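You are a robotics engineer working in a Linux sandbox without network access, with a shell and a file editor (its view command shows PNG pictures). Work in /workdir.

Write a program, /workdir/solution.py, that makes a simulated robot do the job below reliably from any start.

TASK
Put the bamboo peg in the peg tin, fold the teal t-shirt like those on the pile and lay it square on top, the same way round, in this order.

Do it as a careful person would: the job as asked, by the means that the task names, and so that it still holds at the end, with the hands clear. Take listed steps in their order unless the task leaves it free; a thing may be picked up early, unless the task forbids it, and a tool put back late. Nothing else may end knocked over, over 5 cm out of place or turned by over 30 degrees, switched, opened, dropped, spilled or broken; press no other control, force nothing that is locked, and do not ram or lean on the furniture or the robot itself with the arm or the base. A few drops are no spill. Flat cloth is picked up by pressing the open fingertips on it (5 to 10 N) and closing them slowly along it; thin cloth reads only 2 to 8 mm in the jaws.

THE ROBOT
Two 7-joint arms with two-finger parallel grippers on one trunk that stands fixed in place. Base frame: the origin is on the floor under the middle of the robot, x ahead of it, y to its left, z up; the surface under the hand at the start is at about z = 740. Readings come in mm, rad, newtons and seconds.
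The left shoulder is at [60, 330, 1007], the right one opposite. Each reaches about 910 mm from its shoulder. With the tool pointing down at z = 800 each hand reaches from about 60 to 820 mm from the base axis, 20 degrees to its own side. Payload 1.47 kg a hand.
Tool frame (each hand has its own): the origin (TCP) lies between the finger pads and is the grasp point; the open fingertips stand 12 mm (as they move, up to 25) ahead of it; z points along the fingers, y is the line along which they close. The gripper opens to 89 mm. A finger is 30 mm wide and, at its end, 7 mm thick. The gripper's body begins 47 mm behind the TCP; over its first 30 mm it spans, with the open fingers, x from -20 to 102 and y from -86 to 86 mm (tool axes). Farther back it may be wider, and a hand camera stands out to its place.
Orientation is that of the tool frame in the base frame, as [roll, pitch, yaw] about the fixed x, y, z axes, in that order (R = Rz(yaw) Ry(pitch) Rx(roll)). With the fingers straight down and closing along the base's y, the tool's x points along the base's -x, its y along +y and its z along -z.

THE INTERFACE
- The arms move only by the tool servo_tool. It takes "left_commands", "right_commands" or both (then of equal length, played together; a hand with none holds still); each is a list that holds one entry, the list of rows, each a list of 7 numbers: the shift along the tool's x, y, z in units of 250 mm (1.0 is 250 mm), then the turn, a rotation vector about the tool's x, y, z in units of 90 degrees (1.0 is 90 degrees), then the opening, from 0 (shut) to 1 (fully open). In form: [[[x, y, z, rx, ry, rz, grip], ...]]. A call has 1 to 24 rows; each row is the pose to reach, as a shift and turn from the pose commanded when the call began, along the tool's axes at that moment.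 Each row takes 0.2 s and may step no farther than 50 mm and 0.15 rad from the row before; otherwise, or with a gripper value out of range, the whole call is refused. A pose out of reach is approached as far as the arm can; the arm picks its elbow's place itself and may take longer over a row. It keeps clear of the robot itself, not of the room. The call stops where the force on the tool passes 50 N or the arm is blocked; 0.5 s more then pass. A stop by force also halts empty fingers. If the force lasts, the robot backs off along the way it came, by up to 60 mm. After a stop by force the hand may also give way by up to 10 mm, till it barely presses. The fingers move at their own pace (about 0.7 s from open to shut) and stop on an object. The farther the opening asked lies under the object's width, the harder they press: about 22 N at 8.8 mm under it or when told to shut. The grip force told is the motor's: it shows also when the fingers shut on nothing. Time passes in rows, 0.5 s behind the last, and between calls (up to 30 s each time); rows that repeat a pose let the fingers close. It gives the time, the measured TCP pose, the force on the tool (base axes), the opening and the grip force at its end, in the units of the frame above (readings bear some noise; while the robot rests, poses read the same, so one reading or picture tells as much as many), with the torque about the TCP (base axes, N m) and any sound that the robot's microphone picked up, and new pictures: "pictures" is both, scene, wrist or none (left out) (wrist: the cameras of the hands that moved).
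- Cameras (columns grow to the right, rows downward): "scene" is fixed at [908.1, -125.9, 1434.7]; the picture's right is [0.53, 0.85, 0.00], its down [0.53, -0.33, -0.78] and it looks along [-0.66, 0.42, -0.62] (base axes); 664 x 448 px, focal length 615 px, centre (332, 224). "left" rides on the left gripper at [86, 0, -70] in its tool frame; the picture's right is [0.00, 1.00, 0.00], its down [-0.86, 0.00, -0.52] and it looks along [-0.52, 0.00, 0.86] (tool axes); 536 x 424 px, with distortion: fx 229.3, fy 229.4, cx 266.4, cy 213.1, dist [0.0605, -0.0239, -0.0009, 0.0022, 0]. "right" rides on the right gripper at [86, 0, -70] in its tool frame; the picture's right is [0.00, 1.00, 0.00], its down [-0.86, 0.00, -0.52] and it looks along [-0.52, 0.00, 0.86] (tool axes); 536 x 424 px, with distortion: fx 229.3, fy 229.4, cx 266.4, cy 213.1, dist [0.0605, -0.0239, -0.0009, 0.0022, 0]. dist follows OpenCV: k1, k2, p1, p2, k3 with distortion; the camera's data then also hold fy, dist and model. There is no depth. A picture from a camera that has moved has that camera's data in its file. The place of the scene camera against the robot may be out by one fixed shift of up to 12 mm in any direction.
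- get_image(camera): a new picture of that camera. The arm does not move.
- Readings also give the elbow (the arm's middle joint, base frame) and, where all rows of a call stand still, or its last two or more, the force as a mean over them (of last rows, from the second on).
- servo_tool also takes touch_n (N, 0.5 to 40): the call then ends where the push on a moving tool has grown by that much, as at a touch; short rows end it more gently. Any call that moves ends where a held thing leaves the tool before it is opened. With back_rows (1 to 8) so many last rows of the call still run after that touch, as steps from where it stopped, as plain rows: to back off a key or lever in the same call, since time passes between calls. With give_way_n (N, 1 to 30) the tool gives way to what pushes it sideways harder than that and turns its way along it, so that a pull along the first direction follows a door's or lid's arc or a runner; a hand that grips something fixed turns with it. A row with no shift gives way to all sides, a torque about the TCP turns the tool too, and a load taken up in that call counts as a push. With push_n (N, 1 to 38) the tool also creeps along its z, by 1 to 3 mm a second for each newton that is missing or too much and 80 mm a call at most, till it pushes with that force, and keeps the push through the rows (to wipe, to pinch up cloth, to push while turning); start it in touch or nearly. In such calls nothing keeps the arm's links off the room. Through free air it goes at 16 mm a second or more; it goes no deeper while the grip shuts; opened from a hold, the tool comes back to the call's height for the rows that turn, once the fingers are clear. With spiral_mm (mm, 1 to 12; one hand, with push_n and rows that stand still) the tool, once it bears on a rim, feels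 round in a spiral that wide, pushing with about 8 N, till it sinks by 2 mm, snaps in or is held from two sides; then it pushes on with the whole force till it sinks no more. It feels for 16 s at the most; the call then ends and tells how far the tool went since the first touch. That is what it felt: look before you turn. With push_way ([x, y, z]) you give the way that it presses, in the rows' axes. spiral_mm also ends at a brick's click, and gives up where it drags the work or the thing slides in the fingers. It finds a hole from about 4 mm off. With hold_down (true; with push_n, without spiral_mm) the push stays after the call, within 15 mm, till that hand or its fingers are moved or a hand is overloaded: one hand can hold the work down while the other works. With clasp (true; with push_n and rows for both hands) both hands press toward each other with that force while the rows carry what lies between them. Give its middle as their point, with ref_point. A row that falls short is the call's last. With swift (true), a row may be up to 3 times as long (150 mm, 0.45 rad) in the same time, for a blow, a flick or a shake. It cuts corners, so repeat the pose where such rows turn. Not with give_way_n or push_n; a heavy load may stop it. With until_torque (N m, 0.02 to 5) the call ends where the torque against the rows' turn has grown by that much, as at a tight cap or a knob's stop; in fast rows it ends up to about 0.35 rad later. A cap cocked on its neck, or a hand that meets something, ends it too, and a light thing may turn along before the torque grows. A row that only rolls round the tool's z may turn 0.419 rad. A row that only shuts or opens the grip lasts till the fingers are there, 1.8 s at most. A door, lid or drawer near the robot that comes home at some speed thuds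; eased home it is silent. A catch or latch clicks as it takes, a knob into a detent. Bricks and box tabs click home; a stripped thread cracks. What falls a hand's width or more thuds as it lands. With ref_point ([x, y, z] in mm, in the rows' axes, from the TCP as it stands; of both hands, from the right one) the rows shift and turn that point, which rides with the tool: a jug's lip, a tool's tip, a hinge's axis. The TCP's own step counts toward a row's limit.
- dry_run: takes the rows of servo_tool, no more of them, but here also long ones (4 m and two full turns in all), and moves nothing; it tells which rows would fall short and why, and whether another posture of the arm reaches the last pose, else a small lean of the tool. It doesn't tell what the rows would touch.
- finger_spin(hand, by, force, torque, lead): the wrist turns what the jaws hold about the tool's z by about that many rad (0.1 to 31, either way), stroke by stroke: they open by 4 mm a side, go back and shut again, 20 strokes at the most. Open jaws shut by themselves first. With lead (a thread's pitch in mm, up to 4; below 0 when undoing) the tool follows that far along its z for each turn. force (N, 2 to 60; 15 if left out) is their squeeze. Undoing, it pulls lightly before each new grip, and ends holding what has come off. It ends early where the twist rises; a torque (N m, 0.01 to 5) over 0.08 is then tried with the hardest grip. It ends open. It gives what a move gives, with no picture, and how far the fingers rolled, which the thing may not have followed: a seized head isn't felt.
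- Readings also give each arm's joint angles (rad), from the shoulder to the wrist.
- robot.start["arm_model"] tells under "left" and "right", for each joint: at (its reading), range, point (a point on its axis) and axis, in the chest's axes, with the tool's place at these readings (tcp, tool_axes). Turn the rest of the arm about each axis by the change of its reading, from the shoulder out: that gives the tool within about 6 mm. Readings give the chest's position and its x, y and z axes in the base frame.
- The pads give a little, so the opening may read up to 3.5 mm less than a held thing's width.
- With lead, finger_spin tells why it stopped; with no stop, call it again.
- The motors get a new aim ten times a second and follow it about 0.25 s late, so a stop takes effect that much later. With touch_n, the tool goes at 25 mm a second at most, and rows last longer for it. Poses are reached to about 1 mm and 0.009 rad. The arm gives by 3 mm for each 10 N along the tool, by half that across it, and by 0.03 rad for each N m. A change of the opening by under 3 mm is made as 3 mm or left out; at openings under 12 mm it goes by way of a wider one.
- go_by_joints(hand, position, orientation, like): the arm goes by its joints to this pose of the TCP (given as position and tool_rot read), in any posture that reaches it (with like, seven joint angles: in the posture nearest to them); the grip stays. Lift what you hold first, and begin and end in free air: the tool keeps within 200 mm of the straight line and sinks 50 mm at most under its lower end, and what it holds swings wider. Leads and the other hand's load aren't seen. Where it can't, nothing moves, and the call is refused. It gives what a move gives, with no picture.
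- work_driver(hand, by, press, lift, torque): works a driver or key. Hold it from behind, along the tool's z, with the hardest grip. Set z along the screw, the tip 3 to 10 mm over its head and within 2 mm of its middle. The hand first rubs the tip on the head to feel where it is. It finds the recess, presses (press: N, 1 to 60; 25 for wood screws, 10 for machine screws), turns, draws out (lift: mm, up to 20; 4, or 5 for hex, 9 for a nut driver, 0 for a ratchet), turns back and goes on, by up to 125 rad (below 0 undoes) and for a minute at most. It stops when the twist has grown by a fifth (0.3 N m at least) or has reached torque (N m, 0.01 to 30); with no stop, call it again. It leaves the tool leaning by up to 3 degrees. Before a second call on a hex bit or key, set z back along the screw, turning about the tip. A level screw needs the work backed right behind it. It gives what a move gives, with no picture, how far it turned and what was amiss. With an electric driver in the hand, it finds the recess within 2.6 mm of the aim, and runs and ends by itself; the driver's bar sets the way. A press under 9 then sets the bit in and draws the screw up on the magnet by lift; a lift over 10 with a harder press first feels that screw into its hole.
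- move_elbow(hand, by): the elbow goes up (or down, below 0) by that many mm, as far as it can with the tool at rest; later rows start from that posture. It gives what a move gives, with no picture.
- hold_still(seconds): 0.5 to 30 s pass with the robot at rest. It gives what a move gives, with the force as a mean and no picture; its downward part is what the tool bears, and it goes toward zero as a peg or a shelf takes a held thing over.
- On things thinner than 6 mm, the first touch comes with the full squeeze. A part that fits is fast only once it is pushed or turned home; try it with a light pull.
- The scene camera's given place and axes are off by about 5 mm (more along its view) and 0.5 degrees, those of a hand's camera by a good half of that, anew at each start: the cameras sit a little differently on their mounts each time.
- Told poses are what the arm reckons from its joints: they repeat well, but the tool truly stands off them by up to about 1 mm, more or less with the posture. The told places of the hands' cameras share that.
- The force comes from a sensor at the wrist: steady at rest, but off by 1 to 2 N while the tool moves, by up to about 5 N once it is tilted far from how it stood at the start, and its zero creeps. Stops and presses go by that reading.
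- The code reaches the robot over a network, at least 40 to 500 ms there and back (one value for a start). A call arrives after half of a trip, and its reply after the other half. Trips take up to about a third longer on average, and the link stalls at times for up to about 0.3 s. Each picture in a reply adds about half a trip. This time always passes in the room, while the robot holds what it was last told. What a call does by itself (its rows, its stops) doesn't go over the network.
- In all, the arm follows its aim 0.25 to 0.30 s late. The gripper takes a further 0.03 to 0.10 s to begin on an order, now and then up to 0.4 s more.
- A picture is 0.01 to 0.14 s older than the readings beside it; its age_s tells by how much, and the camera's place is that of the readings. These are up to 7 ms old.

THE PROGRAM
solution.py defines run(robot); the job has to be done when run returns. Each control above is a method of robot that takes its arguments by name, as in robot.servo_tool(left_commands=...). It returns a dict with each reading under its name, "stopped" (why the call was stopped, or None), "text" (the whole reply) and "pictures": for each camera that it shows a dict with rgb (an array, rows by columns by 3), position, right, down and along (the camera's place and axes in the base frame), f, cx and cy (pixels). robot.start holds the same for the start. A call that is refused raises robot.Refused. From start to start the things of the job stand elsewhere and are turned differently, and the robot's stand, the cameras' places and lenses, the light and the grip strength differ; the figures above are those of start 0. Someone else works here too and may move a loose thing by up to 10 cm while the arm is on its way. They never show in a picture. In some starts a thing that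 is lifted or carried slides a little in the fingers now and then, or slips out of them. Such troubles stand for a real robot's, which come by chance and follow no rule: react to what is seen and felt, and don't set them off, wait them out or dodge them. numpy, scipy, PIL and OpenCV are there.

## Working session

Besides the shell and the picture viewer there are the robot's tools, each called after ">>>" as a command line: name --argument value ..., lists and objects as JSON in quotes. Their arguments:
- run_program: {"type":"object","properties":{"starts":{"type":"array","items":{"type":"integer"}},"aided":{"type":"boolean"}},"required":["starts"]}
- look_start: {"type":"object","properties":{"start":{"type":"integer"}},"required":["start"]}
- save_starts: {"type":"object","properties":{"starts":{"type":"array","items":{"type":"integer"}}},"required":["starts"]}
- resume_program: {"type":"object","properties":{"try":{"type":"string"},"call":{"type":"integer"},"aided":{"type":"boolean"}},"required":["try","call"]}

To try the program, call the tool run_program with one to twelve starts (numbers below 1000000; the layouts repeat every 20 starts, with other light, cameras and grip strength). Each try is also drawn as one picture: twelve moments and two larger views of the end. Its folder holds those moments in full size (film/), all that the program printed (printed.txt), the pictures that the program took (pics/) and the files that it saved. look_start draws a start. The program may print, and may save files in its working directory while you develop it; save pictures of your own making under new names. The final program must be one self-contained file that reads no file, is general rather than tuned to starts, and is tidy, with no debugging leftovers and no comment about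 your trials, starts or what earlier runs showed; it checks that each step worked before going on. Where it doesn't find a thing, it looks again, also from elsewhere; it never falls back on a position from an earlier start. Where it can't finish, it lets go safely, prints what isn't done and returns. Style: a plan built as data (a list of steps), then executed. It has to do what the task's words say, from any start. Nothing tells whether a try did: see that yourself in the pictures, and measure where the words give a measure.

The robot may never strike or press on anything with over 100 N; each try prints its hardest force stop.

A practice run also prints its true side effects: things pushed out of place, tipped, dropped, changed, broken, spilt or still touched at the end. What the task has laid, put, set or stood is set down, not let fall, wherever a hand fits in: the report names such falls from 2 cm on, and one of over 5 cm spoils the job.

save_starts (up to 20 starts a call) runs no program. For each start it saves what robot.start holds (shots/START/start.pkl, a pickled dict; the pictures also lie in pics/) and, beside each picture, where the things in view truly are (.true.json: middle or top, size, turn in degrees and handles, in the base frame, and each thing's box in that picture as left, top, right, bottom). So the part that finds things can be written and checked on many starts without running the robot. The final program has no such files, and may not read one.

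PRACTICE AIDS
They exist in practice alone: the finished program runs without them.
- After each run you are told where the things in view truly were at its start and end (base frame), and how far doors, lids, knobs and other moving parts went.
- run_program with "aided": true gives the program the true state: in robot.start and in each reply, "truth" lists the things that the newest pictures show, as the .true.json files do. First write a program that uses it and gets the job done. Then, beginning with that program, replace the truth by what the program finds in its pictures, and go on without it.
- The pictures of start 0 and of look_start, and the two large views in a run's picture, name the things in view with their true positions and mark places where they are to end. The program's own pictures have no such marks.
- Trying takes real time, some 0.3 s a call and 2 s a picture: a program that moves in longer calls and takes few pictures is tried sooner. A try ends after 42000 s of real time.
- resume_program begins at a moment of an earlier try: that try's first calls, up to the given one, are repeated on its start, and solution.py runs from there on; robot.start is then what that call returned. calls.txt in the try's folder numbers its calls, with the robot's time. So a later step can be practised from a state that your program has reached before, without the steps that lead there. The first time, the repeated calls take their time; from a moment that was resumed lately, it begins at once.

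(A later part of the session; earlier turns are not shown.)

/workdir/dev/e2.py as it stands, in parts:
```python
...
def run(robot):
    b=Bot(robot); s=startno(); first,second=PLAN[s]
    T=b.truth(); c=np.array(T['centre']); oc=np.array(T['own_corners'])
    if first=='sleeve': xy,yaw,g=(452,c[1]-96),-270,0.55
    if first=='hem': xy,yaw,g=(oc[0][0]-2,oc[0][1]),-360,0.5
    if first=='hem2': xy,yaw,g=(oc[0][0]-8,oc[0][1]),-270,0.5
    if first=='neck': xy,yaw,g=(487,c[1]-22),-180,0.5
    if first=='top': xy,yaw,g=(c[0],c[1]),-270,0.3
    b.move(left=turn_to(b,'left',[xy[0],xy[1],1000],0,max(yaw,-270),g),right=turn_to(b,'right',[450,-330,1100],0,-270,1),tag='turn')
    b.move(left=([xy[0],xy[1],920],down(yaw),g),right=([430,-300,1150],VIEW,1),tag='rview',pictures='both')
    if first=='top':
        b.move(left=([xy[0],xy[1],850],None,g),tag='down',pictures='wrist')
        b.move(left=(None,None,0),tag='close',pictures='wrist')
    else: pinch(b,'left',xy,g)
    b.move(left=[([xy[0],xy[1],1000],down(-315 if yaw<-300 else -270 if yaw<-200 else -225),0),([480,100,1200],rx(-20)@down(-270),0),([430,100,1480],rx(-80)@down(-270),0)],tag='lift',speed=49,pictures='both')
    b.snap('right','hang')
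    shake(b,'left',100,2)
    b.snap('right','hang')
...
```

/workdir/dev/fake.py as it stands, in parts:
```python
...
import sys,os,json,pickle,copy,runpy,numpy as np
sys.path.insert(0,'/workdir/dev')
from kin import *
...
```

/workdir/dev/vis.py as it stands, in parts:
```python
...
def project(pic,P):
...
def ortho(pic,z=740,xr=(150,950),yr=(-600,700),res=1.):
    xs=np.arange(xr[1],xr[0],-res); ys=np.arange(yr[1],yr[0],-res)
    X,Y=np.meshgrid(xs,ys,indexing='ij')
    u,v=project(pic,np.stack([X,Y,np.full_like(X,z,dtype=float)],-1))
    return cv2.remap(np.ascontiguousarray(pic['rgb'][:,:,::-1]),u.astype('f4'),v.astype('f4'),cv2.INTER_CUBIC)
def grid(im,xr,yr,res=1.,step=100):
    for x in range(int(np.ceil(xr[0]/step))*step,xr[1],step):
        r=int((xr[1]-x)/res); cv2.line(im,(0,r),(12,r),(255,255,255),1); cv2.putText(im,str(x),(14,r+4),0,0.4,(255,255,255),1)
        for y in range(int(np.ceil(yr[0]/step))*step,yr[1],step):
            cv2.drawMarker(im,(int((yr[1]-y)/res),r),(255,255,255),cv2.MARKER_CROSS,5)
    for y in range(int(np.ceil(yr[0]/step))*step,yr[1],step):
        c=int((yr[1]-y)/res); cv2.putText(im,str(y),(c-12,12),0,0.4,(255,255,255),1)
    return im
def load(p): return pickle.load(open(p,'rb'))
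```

>>> run_program --starts '[5,25,45,65,9,29,49,69,85,89]' --aided true

```text
start 5: the program ran to its end; ended at 56 s after 20 calls; force stops 0; side effects: none; picture: runs/004_start5/film.png
truly, at the start (base frame, mm): bamboo peg middle [354.0, 397.0, 748.0], turned -103.0 degrees; peg tin top [525.0, 398.0, 744.0], turned -111.0 degrees; teal t-shirt middle [403.0, 114.0, 772.0], its own corners (two of the hem, then the upper outer ends) [[324.0, 110.0, 741.0], [396.0, 118.0, 741.0], [452.0, 16.0, 741.0], [348.0, 191.0, 741.0]], the middle of its top edge [487.0, 92.0, 745.0], 21% lying open; peg tin middle [525.0, 398.0, 760.0], turned -111.0 degrees
truly, at the end (base frame, mm): bamboo peg middle [346.0, 394.0, 748.0], turned -131.0 degrees; peg tin top [525.0, 398.0, 744.0], turned -111.0 degrees; teal t-shirt middle [336.0, 112.0, 746.0], its own corners (two of the hem, then the upper outer ends) [[262.0, -161.0, 742.0], [420.0, 83.0, 756.0], [264.0, 326.0, 752.0], [532.0, 10.0, 741.0]], the middle of its top edge [438.0, 253.0, 743.0], 62% lying open; peg tin middle [525.0, 398.0, 760.0], turned -111.0 degrees

start 25: the program ran to its end; ended at 58 s after 20 calls; force stops 0; side effects: none; picture: runs/004_start25/film.png
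truly, at the start (base frame, mm): bamboo peg middle [354.0, 397.0, 748.0], turned -103.0 degrees; peg tin top [525.0, 398.0, 744.0], turned -111.0 degrees; teal t-shirt middle [403.0, 114.0, 772.0], its own corners (two of the hem, then the upper outer ends) [[324.0, 110.0, 741.0], [396.0, 118.0, 741.0], [452.0, 16.0, 741.0], [348.0, 191.0, 741.0]], the middle of its top edge [487.0, 92.0, 745.0], 21% lying open; peg tin middle [525.0, 398.0, 760.0], turned -111.0 degrees
truly, at the end (base frame, mm): bamboo peg middle [354.0, 397.0, 748.0], turned -103.0 degrees; peg tin top [525.0, 398.0, 744.0], turned -111.0 degrees; teal t-shirt middle [366.0, 202.0, 753.0], its own corners (two of the hem, then the upper outer ends) [[362.0, 154.0, 745.0], [254.0, 39.0, 761.0], [563.0, 118.0, 747.0], [377.0, 243.0, 741.0]], the middle of its top edge [466.0, 307.0, 742.0], 45% lying open; peg tin middle [525.0, 398.0, 760.0], turned -111.0 degrees

start 45: the program ran to its end; ended at 70 s after 20 calls; force stops 0; side effects: none; picture: runs/004_start45/film.png
truly, at the start (base frame, mm): bamboo peg middle [354.0, 397.0, 748.0], turned -103.0 degrees; peg tin top [525.0, 398.0, 744.0], turned -111.0 degrees; teal t-shirt middle [403.0, 114.0, 772.0], its own corners (two of the hem, then the upper outer ends) [[324.0, 110.0, 741.0], [396.0, 118.0, 741.0], [452.0, 16.0, 741.0], [348.0, 191.0, 741.0]], the middle of its top edge [487.0, 92.0, 745.0], 21% lying open; peg tin middle [525.0, 398.0, 760.0], turned -111.0 degrees
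truly, at the end (base frame, mm): bamboo peg middle [354.0, 397.0, 748.0], turned -103.0 degrees; peg tin top [525.0, 398.0, 744.0], turned -111.0 degrees; teal t-shirt middle [317.0, 190.0, 749.0], its own corners (two of the hem, then the upper outer ends) [[401.0, 308.0, 749.0], [414.0, 165.0, 742.0], [237.0, -57.0, 744.0], [435.0, 251.0, 759.0]], the middle of its top edge [409.0, 122.0, 754.0], 45% lying open; peg tin middle [525.0, 398.0, 760.0], turned -111.0 degrees

start 65: the program ran to its end; ended at 46 s after 15 calls; force stops 0; side effects: none; picture: runs/004_start65/film.png
truly, at the start (base frame, mm): bamboo peg middle [354.0, 397.0, 748.0], turned -103.0 degrees; peg tin top [525.0, 398.0, 744.0], turned -111.0 degrees; teal t-shirt middle [403.0, 114.0, 772.0], its own corners (two of the hem, then the upper outer ends) [[324.0, 110.0, 741.0], [396.0, 118.0, 741.0], [452.0, 16.0, 741.0], [348.0, 191.0, 741.0]], the middle of its top edge [487.0, 92.0, 745.0], 21% lying open; peg tin middle [525.0, 398.0, 760.0], turned -111.0 degrees
truly, at the end (base frame, mm): bamboo peg middle [354.0, 397.0, 748.0], turned -103.0 degrees; peg tin top [525.0, 398.0, 744.0], turned -111.0 degrees; teal t-shirt middle [401.0, 118.0, 754.0], its own corners (two of the hem, then the upper outer ends) [[633.0, 157.0, 742.0], [476.0, 158.0, 742.0], [311.0, 111.0, 741.0], [500.0, 21.0, 763.0]], the middle of its top edge [267.0, 66.0, 742.0], 39% lying open; peg tin middle [525.0, 398.0, 760.0], turned -111.0 degrees

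start 9: the program ran to its end; ended at 36 s after 14 calls; force stops 0; side effects: none; picture: runs/004_start9/film.png
truly, at the start (base frame, mm): bamboo peg middle [344.0, 447.0, 748.0], turned 44.0 degrees; peg tin top [491.0, 437.0, 744.0], turned -128.0 degrees; teal t-shirt middle [403.0, 114.0, 772.0], its own corners (two of the hem, then the upper outer ends) [[324.0, 110.0, 741.0], [396.0, 118.0, 741.0], [452.0, 16.0, 741.0], [348.0, 191.0, 741.0]], the middle of its top edge [487.0, 92.0, 745.0], 21% lying open; peg tin middle [491.0, 437.0, 760.0], turned -128.0 degrees
truly, at the end (base frame, mm): bamboo peg middle [344.0, 447.0, 748.0], turned 44.0 degrees; peg tin top [491.0, 437.0, 744.0], turned -128.0 degrees; teal t-shirt middle [370.0, 123.0, 758.0], its own corners (two of the hem, then the upper outer ends) [[390.0, 41.0, 742.0], [438.0, 16.0, 746.0], [504.0, 184.0, 746.0], [419.0, 103.0, 741.0]], the middle of its top edge [459.0, 152.0, 751.0], 29% lying open; peg tin middle [491.0, 437.0, 760.0], turned -128.0 degrees

start 29: the program ran to its end; ended at 50 s after 15 calls; force stops 0; side effects: none; picture: runs/004_start29/film.png
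truly, at the start (base frame, mm): bamboo peg middle [344.0, 447.0, 748.0], turned 44.0 degrees; peg tin top [491.0, 437.0, 744.0], turned -128.0 degrees; teal t-shirt middle [403.0, 114.0, 772.0], its own corners (two of the hem, then the upper outer ends) [[324.0, 110.0, 741.0], [396.0, 118.0, 741.0], [452.0, 16.0, 741.0], [348.0, 191.0, 741.0]], the middle of its top edge [487.0, 92.0, 745.0], 21% lying open; peg tin middle [491.0, 437.0, 760.0], turned -128.0 degrees
truly, at the end (base frame, mm): bamboo peg middle [344.0, 447.0, 748.0], turned 44.0 degrees; peg tin top [491.0, 437.0, 744.0], turned -128.0 degrees; teal t-shirt middle [463.0, 126.0, 756.0], its own corners (two of the hem, then the upper outer ends) [[667.0, 73.0, 742.0], [558.0, 78.0, 785.0], [240.0, 99.0, 763.0], [494.0, 122.0, 741.0]], the middle of its top edge [444.0, 68.0, 742.0], 33% lying open; peg tin middle [491.0, 437.0, 760.0], turned -128.0 degrees

start 49: the program ran to its end; ended at 47 s after 15 calls; force stops 0; side effects: none; picture: runs/004_start49/film.png
truly, at the start (base frame, mm): bamboo peg middle [344.0, 447.0, 748.0], turned 44.0 degrees; peg tin top [491.0, 437.0, 744.0], turned -128.0 degrees; teal t-shirt middle [403.0, 114.0, 772.0], its own corners (two of the hem, then the upper outer ends) [[324.0, 110.0, 741.0], [396.0, 118.0, 741.0], [452.0, 16.0, 741.0], [348.0, 191.0, 741.0]], the middle of its top edge [487.0, 92.0, 745.0], 21% lying open; peg tin middle [491.0, 437.0, 760.0], turned -128.0 degrees
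truly, at the end (base frame, mm): bamboo peg middle [344.0, 447.0, 748.0], turned 44.0 degrees; peg tin top [491.0, 437.0, 744.0], turned -128.0 degrees; teal t-shirt middle [359.0, 135.0, 759.0], its own corners (two of the hem, then the upper outer ends) [[381.0, 133.0, 774.0], [483.0, 192.0, 745.0], [427.0, 134.0, 741.0], [387.0, 30.0, 749.0]], the middle of its top edge [449.0, 115.0, 778.0], 27% lying open; peg tin middle [491.0, 437.0, 760.0], turned -128.0 degrees

start 69: the program ran to its end; ended at 58 s after 20 calls; force stops 0; side effects: none; picture: runs/004_start69/film.png
truly, at the start (base frame, mm): bamboo peg middle [344.0, 447.0, 748.0], turned 44.0 degrees; peg tin top [491.0, 437.0, 744.0], turned -128.0 degrees; teal t-shirt middle [403.0, 114.0, 772.0], its own corners (two of the hem, then the upper outer ends) [[324.0, 110.0, 741.0], [396.0, 118.0, 741.0], [452.0, 16.0, 741.0], [348.0, 191.0, 741.0]], the middle of its top edge [487.0, 92.0, 745.0], 21% lying open; peg tin middle [491.0, 437.0, 760.0], turned -128.0 degrees
truly, at the end (base frame, mm): bamboo peg middle [344.0, 447.0, 748.0], turned 44.0 degrees; peg tin top [491.0, 437.0, 744.0], turned -128.0 degrees; teal t-shirt middle [344.0, 152.0, 745.0], its own corners (two of the hem, then the upper outer ends) [[542.0, -9.0, 742.0], [543.0, 312.0, 748.0], [270.0, 369.0, 752.0], [264.0, -86.0, 754.0]], the middle of its top edge [327.0, 142.0, 750.0], 71% lying open; peg tin middle [491.0, 437.0, 760.0], turned -128.0 degrees

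start 85: the program ran to its end; ended at 58 s after 20 calls; force stops 0; side effects: none; picture: runs/004_start85/film.png
truly, at the start (base frame, mm): bamboo peg middle [354.0, 397.0, 748.0], turned -103.0 degrees; peg tin top [525.0, 398.0, 744.0], turned -111.0 degrees; teal t-shirt middle [403.0, 114.0, 772.0], its own corners (two of the hem, then the upper outer ends) [[324.0, 110.0, 741.0], [396.0, 118.0, 741.0], [452.0, 16.0, 741.0], [348.0, 191.0, 741.0]], the middle of its top edge [487.0, 92.0, 745.0], 21% lying open; peg tin middle [525.0, 398.0, 760.0], turned -111.0 degrees
truly, at the end (base frame, mm): bamboo peg middle [354.0, 397.0, 748.0], turned -103.0 degrees; peg tin top [525.0, 398.0, 744.0], turned -111.0 degrees; teal t-shirt middle [355.0, 186.0, 748.0], its own corners (two of the hem, then the upper outer ends) [[392.0, 165.0, 742.0], [231.0, -44.0, 752.0], [546.0, 72.0, 747.0], [389.0, 239.0, 741.0]], the middle of its top edge [467.0, 254.0, 746.0], 56% lying open; peg tin middle [525.0, 398.0, 760.0], turned -111.0 degrees

start 89: the program ran to its end; ended at 52 s after 19 calls; force stops 0; side effects: none; picture: runs/004_start89/film.png
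truly, at the start (base frame, mm): bamboo peg middle [344.0, 447.0, 748.0], turned 44.0 degrees; peg tin top [491.0, 437.0, 744.0], turned -128.0 degrees; teal t-shirt middle [403.0, 114.0, 772.0], its own corners (two of the hem, then the upper outer ends) [[324.0, 110.0, 741.0], [396.0, 118.0, 741.0], [452.0, 16.0, 741.0], [348.0, 191.0, 741.0]], the middle of its top edge [487.0, 92.0, 745.0], 21% lying open
truly, at the end (base frame, mm): bamboo peg middle [344.0, 447.0, 748.0], turned 44.0 degrees; peg tin top [491.0, 437.0, 744.0], turned -128.0 degrees; teal t-shirt middle [354.0, 156.0, 748.0], its own corners (two of the hem, then the upper outer ends) [[404.0, 310.0, 748.0], [408.0, 196.0, 741.0], [296.0, -104.0, 744.0], [512.0, 327.0, 746.0]], the middle of its top edge [482.0, 69.0, 742.0], 61% lying open; peg tin middle [491.0, 437.0, 760.0], turned -128.0 degrees
```

```bash
cd /workdir; for d in runs/004*; do echo $d $(stat -c '%y' $d/solution.py | cut -c12-19) $(stat -c '%y' $d/log.txt | cut -c12-19) $(tail -1 $d/log.txt | cut -c1-40); done; cat runs/004_start25/log.txt
```

```text
runs/004_start25 13:45:43 14:03:44 20 [hold] t=57.9 wall=1078 l:[300, 450,
runs/004_start29 13:45:12 13:58:19 15 [hold] t=49.6 wall=787 l:[330, 330, 1
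runs/004_start45 13:45:09 14:06:12 20 [hold] t=69.8 wall=1262 l:[300, 449,
runs/004_start49 13:45:05 14:00:13 15 [hold] t=46.5 wall=907 l:[331, 330, 9
runs/004_start5 13:45:46 14:00:55 20 [hold] t=55.7 wall=908 l:[301, 450, 1
runs/004_start65 13:45:42 14:00:45 15 [hold] t=45.5 wall=902 l:[332, 330, 9
runs/004_start69 13:45:46 14:01:16 20 [hold] t=57.6 wall=929 l:[301, 450, 1
runs/004_start85 13:45:08 14:03:36 20 [hold] t=58.2 wall=1107 l:[301, 451,
runs/004_start89 13:45:09 13:59:29 19 [hold] t=52.0 wall=859 l:[301, 449, 9
runs/004_start9 13:45:05 13:54:53 14 [hold] t=36.3 wall=587 l:[329, 331, 1
1 [turn] t=5.5 wall=9 l:[347, 237, 1026] F[0.0, -0.1, 0.0] w44.8 r:[429, -198, 1088] F[-0.3, 0.2, -0.3] w88.8 
2 [turn] t=8.7 wall=15 l:[322, 111, 1000] F[0.0, 0.2, 0.1] w44.8 r:[451, -330, 1100] F[-0.3, 0.1, -0.1] w88.8 
3 [rview] t=11.9 wall=25 l:[323, 110, 920] F[0.2, 0.2, 0.0] w44.8 r:[430, -300, 1150] F[0.0, -0.3, 0.1] w88.8 
      obs 0 corners [[324, 110, 741], [396, 118, 741], [452, 16, 741], [348, 191, 741]] neck [487.0, 92.0, 745.0] open 0.21 top 851.0
4 [pre] t=13.8 wall=49 l:[323, 110, 776] F[-0.5, 0.9, 2.7] w44.8 r:[430, -300, 1150] F[0.3, -0.3, -0.1] w88.8 
      obs 1 corners [[324, 109, 741], [397, 117, 741], [452, 16, 741], [348, 191, 741]] neck [487.0, 92.0, 745.0] open 0.2 top 828.0
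5 [touch] t=15.2 wall=99 l:[323, 110, 775] F[-0.5, 0.4, 3.8] w44.8 r:[430, -300, 1150] F[0.1, -0.2, 0.0] w88.8 STOP stopped in row 3 (left hand): the force on the tool changed 
6 [close] t=23.0 wall=456 l:[323, 110, 774] F[-0.2, 1.1, 7.0] w8.4 r:[430, -300, 1150] F[0.2, -0.4, -0.2] w88.8 
      obs 2 corners [[325, 102, 741], [400, 112, 741], [455, 15, 741], [343, 182, 741]] neck [488.0, 92.0, 745.0] open 0.2 top 827.0
7 [lift] t=28.1 wall=588 l:[432, 102, 1477] F[-3.2, -1.0, -0.9] w7.6 r:[430, -300, 1150] F[-0.1, 0.2, -0.1] w88.8 
      obs 3 corners [[451, 69, 1312], [456, 160, 1181], [386, 75, 1124], [437, 8, 1335]] neck [454.0, 45.0, 1240.0] open 0.12 top 1486.0
      obs 4 corners [[451, 65, 1313], [467, 152, 1181], [393, 80, 1122], [434, 7, 1336]] neck [452.0, 38.0, 1240.0] open 0.12 top 1486.0
9 [shake] t=31.3 wall=673 l:[432, 102, 1477] F[-3.2, -0.7, -0.9] w7.6 r:[430, -300, 1150] F[0.2, -0.4, 0.0] w88.8 
      obs 5 corners [[453, 70, 1313], [467, 157, 1182], [400, 83, 1120], [434, 14, 1333]] neck [450.0, 40.0, 1239.0] open 0.12 top 1487.0
      obs 6 corners [[451, 70, 1312], [467, 155, 1181], [394, 85, 1120], [433, 14, 1333]] neck [448.0, 39.0, 1239.0] open 0.12 top 1487.0
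target 1 [ 467.  155. 1181.] 303.0826949860385
11 [near] t=34.3 wall=739 l:[432, 102, 1477] F[-3.1, -0.8, -0.9] w7.6 r:[466, 27, 1233] F[0.0, -0.3, 0.1] w70.8 
      obs 7 corners [[451, 71, 1312], [468, 158, 1182], [399, 87, 1120], [435, 15, 1332]] neck [452.0, 41.0, 1240.0] open 0.12 top 1487.0
12 [in] t=36.0 wall=779 l:[432, 102, 1477] F[-3.2, -0.7, -0.8] w7.6 r:[465, 144, 1200] F[-0.2, -0.2, 0.0] w70.8 
      obs 8 corners [[444, 74, 1311], [452, 179, 1181], [389, 142, 1126], [431, 21, 1330]] neck [419.0, 92.0, 1236.0] open 0.13 top 1487.0
13 [close] t=37.8 wall=821 l:[432, 101, 1477] F[-2.9, -0.6, -0.9] w7.6 r:[465, 144, 1200] F[0.1, -0.2, 0.0] w2.0 
      obs 9 corners [[453, 77, 1313], [472, 182, 1189], [417, 131, 1122], [435, 20, 1330]] neck [437.0, 93.0, 1236.0] open 0.11 top 1487.0
14 [spread] t=40.4 wall=888 l:[429, 226, 1250] F[-1.0, -1.5, 0.3] w7.6 r:[431, -26, 1250] F[-0.4, 0.8, -0.7] w2.0 
      obs 10 corners [[431, 87, 1211], [441, -8, 1215], [442, -40, 1074], [383, 71, 1216]] neck [406.0, 4.0, 1231.0] open 0.17 top 1275.0
15 [stretch] t=42.6 wall=935 l:[430, 243, 1250] F[-1.3, -0.8, -0.2] w7.6 r:[430, -44, 1249] F[-0.5, 0.0, -0.7] w1.6 STOP stopped in row 6 (left hand): the force on the tool changed 
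      obs 11 corners [[407, 144, 1118], [439, -16, 1216], [503, 161, 969], [444, 299, 1128]] neck [425.0, 324.0, 1026.0] open 0.19 top 1254.0
16 [lay] t=47.2 wall=1012 l:[270, 240, 786] F[0.5, -1.2, 2.8] w8.0 r:[269, -39, 786] F[-0.3, 1.2, -0.1] w1.6 
      obs 12 corners [[363, 147, 748], [273, -20, 762], [561, 119, 748], [367, 241, 741]] neck [457.0, 305.0, 742.0] open 0.44 top 806.0
17 [away] t=52.2 wall=1071 l:[300, 450, 998] F[-0.1, 0.0, 0.2] w88.8 r:[450, -50, 1151] F[-0.4, -0.1, 0.0] w88.8 
      obs 13 corners [[362, 154, 745], [254, 39, 761], [563, 118, 747], [377, 243, 741]] neck [466.0, 307.0, 742.0] open 0.45 top 803.0
18 [hold] t=54.4 wall=1074 l:[300, 450, 998] F[-0.1, 0.0, 0.0] w88.8 r:[450, -49, 1151] F[-0.3, -0.1, -0.4] w88.8 
19 [hold] t=56.1 wall=1076 l:[300, 450, 998] F[-0.2, 0.0, 0.0] w88.8 r:[450, -49, 1151] F[-0.2, 0.1, -0.3] w88.8 
20 [hold] t=57.9 wall=1078 l:[300, 450, 998] F[0.0, -0.1, 0.0] w88.8 r:[450, -49, 1151] F[-0.2, -0.2, -0.2] w88.8 
```

```bash
cd /workdir; cat > dev/show.py <<'E'
import sys,glob,os; sys.path.insert(0,'/workdir/dev')
from vis import *
def tile(ims,cols):
    h=max(i.shape[0] for i in ims); w=max(i.shape[1] for i in ims)
    ims=[cv2.copyMakeBorder(i,0,h-i.shape[0],0,w-i.shape[1],0) for i in ims]
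    ims+=[np.zeros_like(ims[0])]*(-len(ims)%cols)
    return np.vstack([np.hstack(ims[i:i+cols]) for i in range(0,len(ims),cols)])
def lab(im,t): 
    im=np.ascontiguousarray(im); cv2.putText(im,t,(4,im.shape[0]-6),0,0.5,(0,0,0),3); cv2.putText(im,t,(4,im.shape[0]-6),0,0.5,(0,255,255),1); return im
def runs(n): return sorted(glob.glob(f'/workdir/runs/{int(n):03d}_*'),key=lambda d:int(d.split('start')[1].split('_')[0]))
def obs(d,tag): return [load(f) for f in sorted(glob.glob(f'{d}/obs_*_{tag}.pkl'))]
def bgr(p,s=1): 
    im=p['rgb'][:,:,::-1].copy(); return im if s==1 else cv2.resize(im,None,fx=s,fy=s,interpolation=cv2.INTER_AREA if s<1 else cv2.INTER_CUBIC)
def shirt(o):
    for t in o.get('truth') or []:
        if t['name']=='teal t-shirt' and 'own_corners' in t: return t
E
cat > /tmp/a.py <<'E'
import sys; sys.path.insert(0,'dev')
from show import *
ims=[];ims2=[]
for d in runs(4):
    n=d.split('start')[1]
    o=obs(d,'hang_right')[-1]; p=o['pictures']['right']; im=bgr(p)
    t=shirt(o)
    for k,c in enumerate(t['own_corners']+[t['neck']]):
        u,v=project(p,c); cv2.putText(im,'HHSSN'[k],(int(u)-4,int(v)+4),0,0.4,(0,0,255),1)
    ims.append(lab(im[::-1,::-1][:,130:406][:, :] if False else cv2.rotate(im,cv2.ROTATE_180)[:,130:406],n))
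    o=obs(d,'away')[-1]; xr=(150,750); yr=(-250,450); im=ortho(o['pictures']['right'],z=745,xr=xr,yr=yr,res=1.75)
    t=shirt(o)
    for k,c in enumerate(t['own_corners']+[t['neck']]):
        cv2.putText(im,'HHSSN'[k],(int((yr[1]-c[1])/1.75)-4,int((xr[1]-c[0])/1.75)+4),0,0.4,(0,0,255),1)
    ims2.append(lab(im,n))
cv2.imwrite('v/a.jpg',tile(ims,5)); cv2.imwrite('v/b.jpg',tile(ims2,4))
E
python3 /tmp/a.py; for s in 5 69 29 89; do echo $s; grep -A1 -E 'close|lift|stretch|target' runs/004_start$s/log.txt | grep -v '^--'| cut -c1-160; done
```

```text
5
6 [close] t=22.0 wall=283 l:[452, 17, 767] F[-0.5, 0.0, 5.7] w5.8 r:[430, -300, 1150] F[-1.1, -0.8, -0.2] w88.9 
      obs 2 corners [[324, 110, 741], [396, 118, 741], [451, 17, 753], [348, 191, 741]] neck [487.0, 92.0, 745.0] open 0.2 top 850.0
7 [lift] t=26.6 wall=423 l:[434, 102, 1477] F[-3.3, 0.7, -4.9] w5.8 r:[430, -300, 1150] F[-1.3, -0.7, -0.7] w88.9 
      obs 3 corners [[496, 100, 986], [494, 128, 1142], [433, 89, 1475], [377, 74, 1004]] neck [433.0, -3.0, 1242.0] open 0.11 top 1495.0
target 0 [510.  73. 985.] 499.05499696927194
11 [near] t=31.9 wall=536 l:[434, 102, 1476] F[-3.7, 0.4, -5.0] w5.8 r:[506, -52, 1035] F[-1.2, -1.0, -0.8] w70.9 
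13 [close] t=35.9 wall=614 l:[434, 102, 1476] F[-3.5, 0.6, -5.2] w5.8 r:[508, 67, 1005] F[-1.1, -1.0, -0.8] w3.2 
      obs 9 corners [[508, 90, 986], [504, 120, 1142], [433, 89, 1475], [392, 87, 1000]] neck [441.0, 5.0, 1238.0] open 0.1 top 1494.0
15 [stretch] t=41.5 wall=743 l:[429, 355, 1251] F[-1.5, -1.2, -1.8] w5.8 r:[430, -154, 1250] F[-0.7, 1.8, -0.4] w3.2 STOP stopped in row 9 (right hand): the for
      obs 11 corners [[430, -149, 1220], [445, 83, 1071], [428, 349, 1240], [425, -2, 950]] neck [419.0, 246.0, 1023.0] open 0.14 top 1256.0
69
6 [close] t=19.7 wall=212 l:[452, 16, 766] F[-1.5, -1.2, 7.3] w4.0 r:[430, -299, 1151] F[-1.2, 1.0, -0.1] w88.7 
      obs 2 corners [[324, 110, 741], [396, 118, 741], [451, 17, 753], [348, 191, 741]] neck [487.0, 92.0, 745.0] open 0.2 top 850.0
7 [lift] t=24.4 wall=366 l:[429, 101, 1477] F[-0.5, 0.4, -0.2] w4.0 r:[430, -299, 1151] F[-0.9, 1.0, -0.1] w88.7 
      obs 3 corners [[477, 96, 986], [487, 126, 1144], [428, 87, 1474], [378, 93, 1005]] neck [415.0, 3.0, 1240.0] open 0.11 top 1494.0
target 3 [ 380.   96. 1002.] 477.72370675946155
11 [near] t=31.9 wall=538 l:[429, 100, 1477] F[-0.3, -0.1, 0.1] w4.0 r:[383, -30, 1054] F[-1.3, 0.9, -0.3] w70.7 
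13 [close] t=35.7 wall=618 l:[429, 100, 1477] F[-0.1, 0.0, 0.0] w4.0 r:[382, 89, 1022] F[-1.5, 0.9, -0.2] w2.5 
      obs 9 corners [[486, 45, 987], [494, 87, 1143], [428, 86, 1473], [381, 95, 999]] neck [423.0, 10.0, 1236.0] open 0.1 top 1494.0
15 [stretch] t=41.0 wall=748 l:[430, 324, 1249] F[-0.2, -2.5, 0.3] w4.0 r:[430, -125, 1249] F[-0.8, 3.4, -0.7] w2.5 STOP stopped in row 5 (left hand): the force
      obs 11 corners [[437, -25, 934], [435, 273, 934], [429, 318, 1237], [430, -135, 1227]] neck [461.0, 104.0, 1185.0] open 0.15 top 1264.0
29
6 [close] t=24.5 wall=317 l:[452, 17, 767] F[-1.4, 0.0, 7.5] w6.5 r:[430, -300, 1150] F[-2.2, -0.9, 2.5] w88.7 
      obs 2 corners [[324, 110, 741], [396, 118, 741], [451, 15, 753], [348, 191, 741]] neck [487.0, 92.0, 745.0] open 0.2 top 850.0
7 [lift] t=29.3 wall=464 l:[432, 100, 1477] F[0.3, 0.1, -0.8] w6.1 r:[430, -300, 1150] F[-1.7, -0.3, 2.2] w88.7 
      obs 3 corners [[488, 152, 988], [477, 174, 1149], [431, 86, 1475], [400, 64, 1003]] neck [366.0, 1.0, 1249.0] open 0.11 top 1495.0
89
5 [close] t=18.0 wall=177 l:[403, 114, 850] F[-0.3, -0.1, 0.0] w5.2 r:[430, -300, 1150] F[0.4, -0.2, 0.4] w88.7 
      obs 2 corners [[324, 110, 741], [396, 118, 741], [452, 16, 741], [348, 191, 741]] neck [487.0, 92.0, 745.0] open 0.21 top 840.0
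6 [lift] t=22.3 wall=291 l:[432, 102, 1481] F[-1.1, -0.2, 1.4] w5.2 r:[430, -300, 1150] F[0.3, -0.3, 0.8] w88.7 
      obs 3 corners [[404, -9, 1320], [481, -4, 1319], [508, 90, 1191], [385, 26, 1208]] neck [429.0, 84.0, 1214.0] open 0.13 top 1498.0
target 2 [ 503.   92. 1188.] 301.06911166707226
10 [near] t=27.7 wall=449 l:[431, 102, 1480] F[-1.1, -0.2, 1.3] w4.9 r:[500, -32, 1238] F[0.5, -0.3, 0.7] w70.8 
12 [close] t=31.6 wall=541 l:[431, 102, 1480] F[-1.0, -0.2, 1.2] w4.9 r:[498, 84, 1208] F[0.2, -0.2, 0.4] w2.3 
      obs 9 corners [[393, 2, 1313], [479, 4, 1312], [497, 121, 1186], [376, 41, 1205]] neck [430.0, 89.0, 1211.0] open 0.13 top 1496.0
14 [stretch] t=38.0 wall=699 l:[431, 284, 1250] F[-0.7, -2.5, 0.4] w2.9 r:[430, -84, 1250] F[0.1, 2.0, 0.2] w2.3 STOP stopped in row 13 (left hand): the force o
      obs 11 corners [[391, 270, 1051], [400, 201, 1065], [442, -68, 1213], [445, 300, 946]] neck [431.0, 78.0, 1029.0] open 0.14 top 1266.0
```

View /workdir/v/a.jpg

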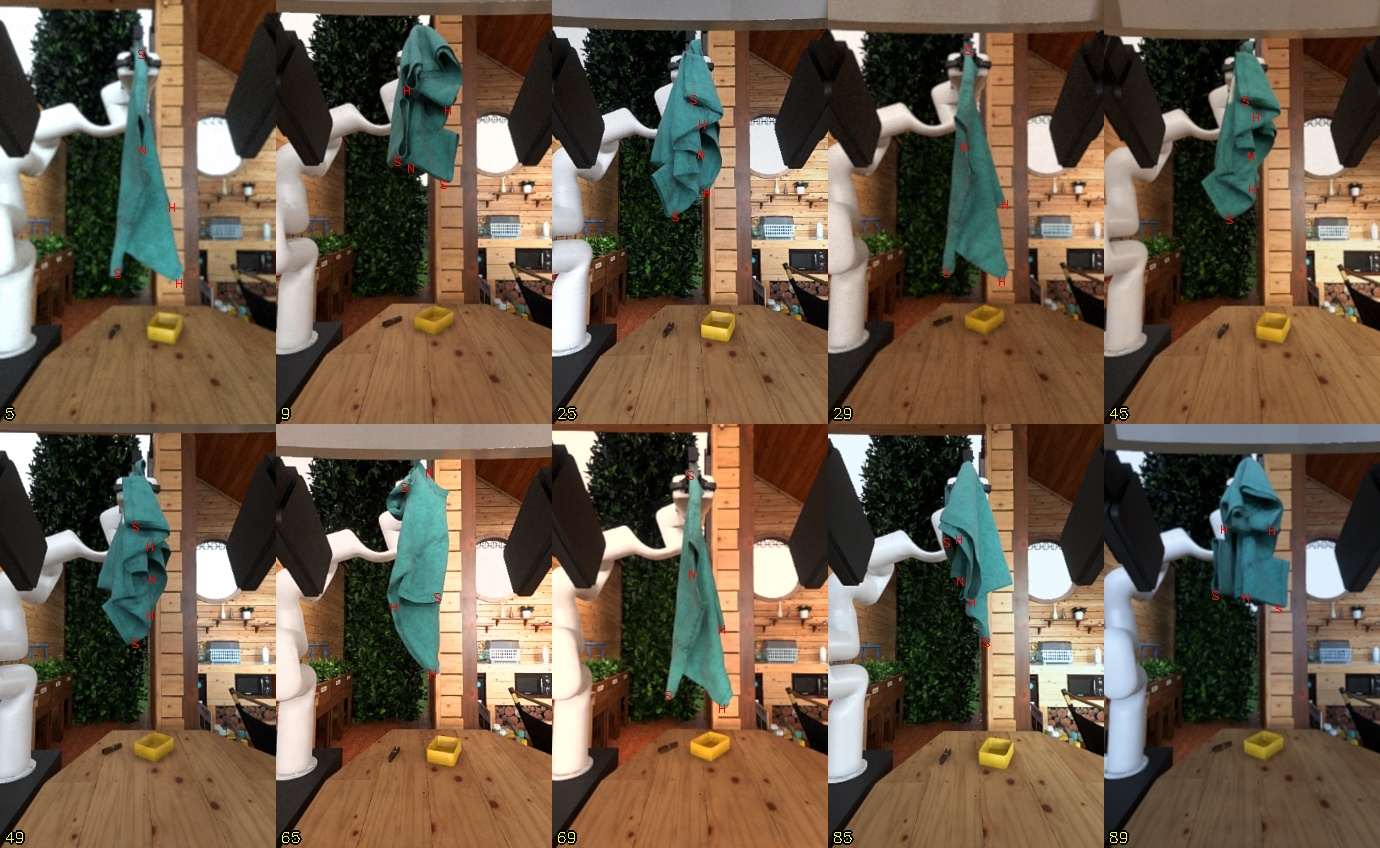

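View /workdir/v/b.jpg

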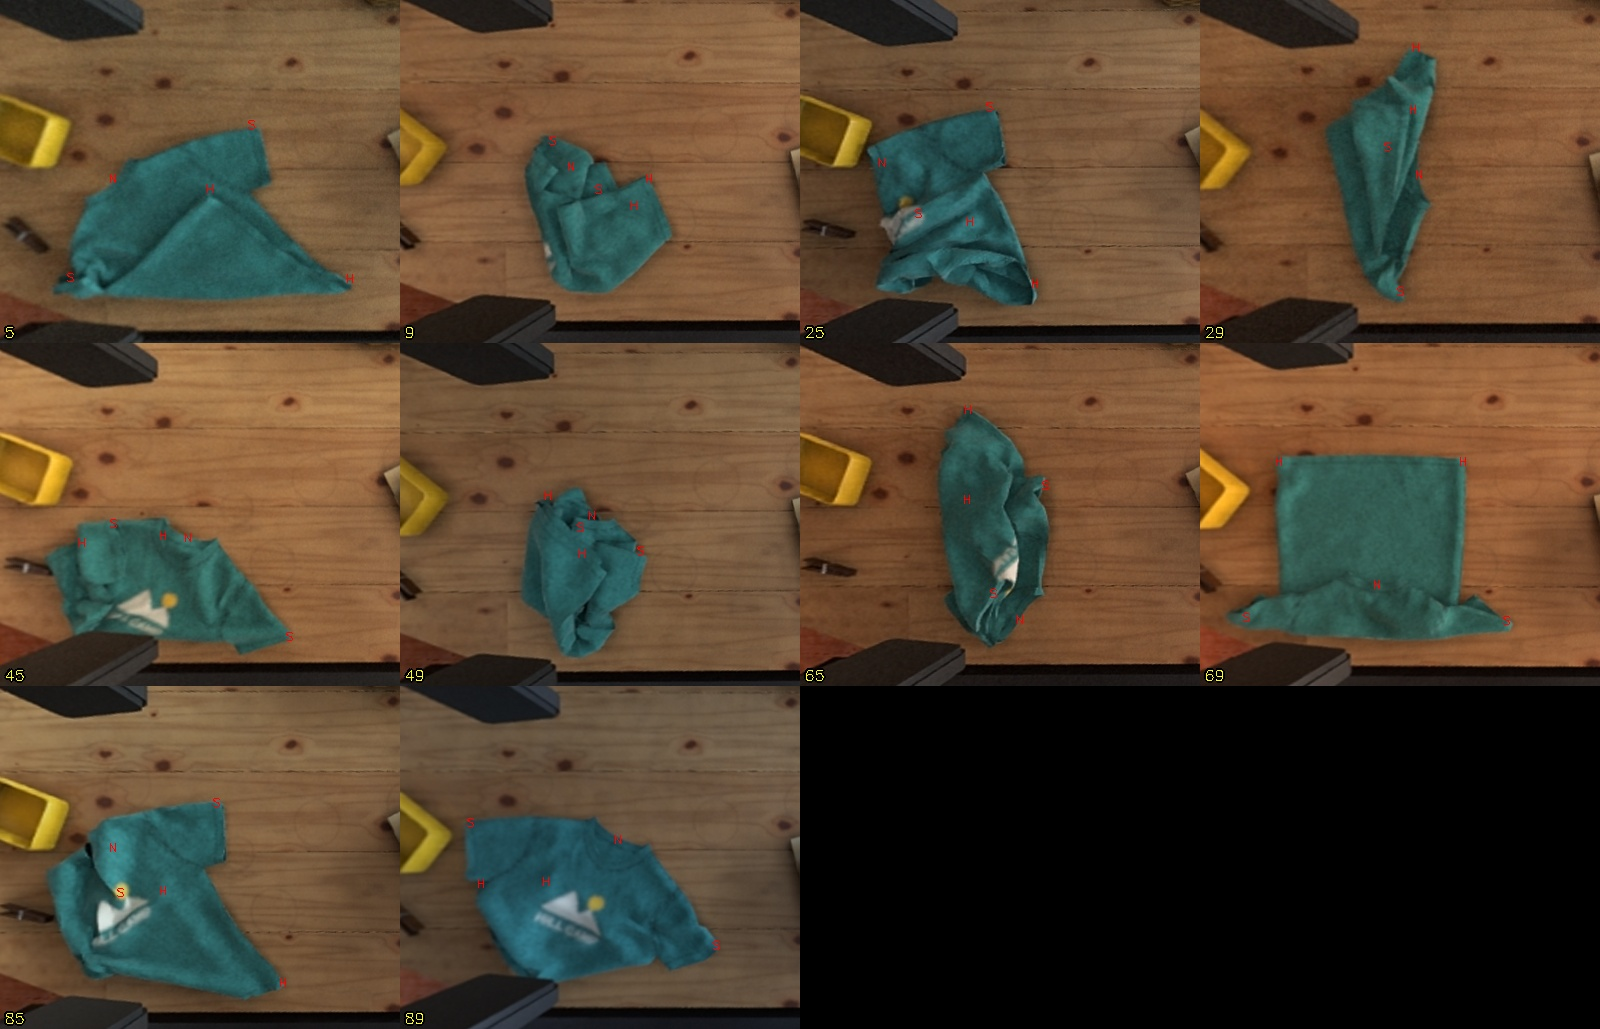

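```bash
cd /workdir; cat > /tmp/a.py <<'E'
import sys,json; sys.path.insert(0,'dev')
from show import *
ims=[]
xr=(150,900); yr=(-560,620)
for s in range(20):
    o=load(f'shots/{s}/start.pkl')
    a=ortho(o['pictures']['left'],z=750,xr=xr,yr=yr,res=3.5); b=ortho(o['pictures']['right'],z=750,xr=xr,yr=yr,res=3.5); c=ortho(o['pictures']['scene'],z=750,xr=xr,yr=yr,res=3.5)
    im=b.copy(); im[:,:110]=a[:,:110]; m=im.sum(2)==0; im[m]=c[m]
    for y in (-200,0,200,400): cv2.line(im,(int((yr[1]-y)/3.5),0),(int((yr[1]-y)/3.5),8),(255,255,255),1)
    ims.append(lab(im,str(s)))
cv2.imwrite('v/a.jpg',tile(ims,5))
ims=[]
for n in (69,5,89):
    o=obs(f'runs/004_start{n}','away')[-1]; xr=(180,600); yr=(-180,420)
    ims.append(grid(ortho(o['pictures']['right'],z=745,xr=xr,yr=yr,res=0.75),xr,yr,0.75,50))
o=load('runs/002_start4/obs_000_look.pkl'); xr=(230,650); yr=(-500,100)
ims.append(grid(ortho(o['pictures']['right'],z=790,xr=xr,yr=yr,res=0.75),xr,yr,0.75,50))
cv2.imwrite('v/b.jpg',tile(ims,2))
E
python3 /tmp/a.py
```

```text
(no output)
```

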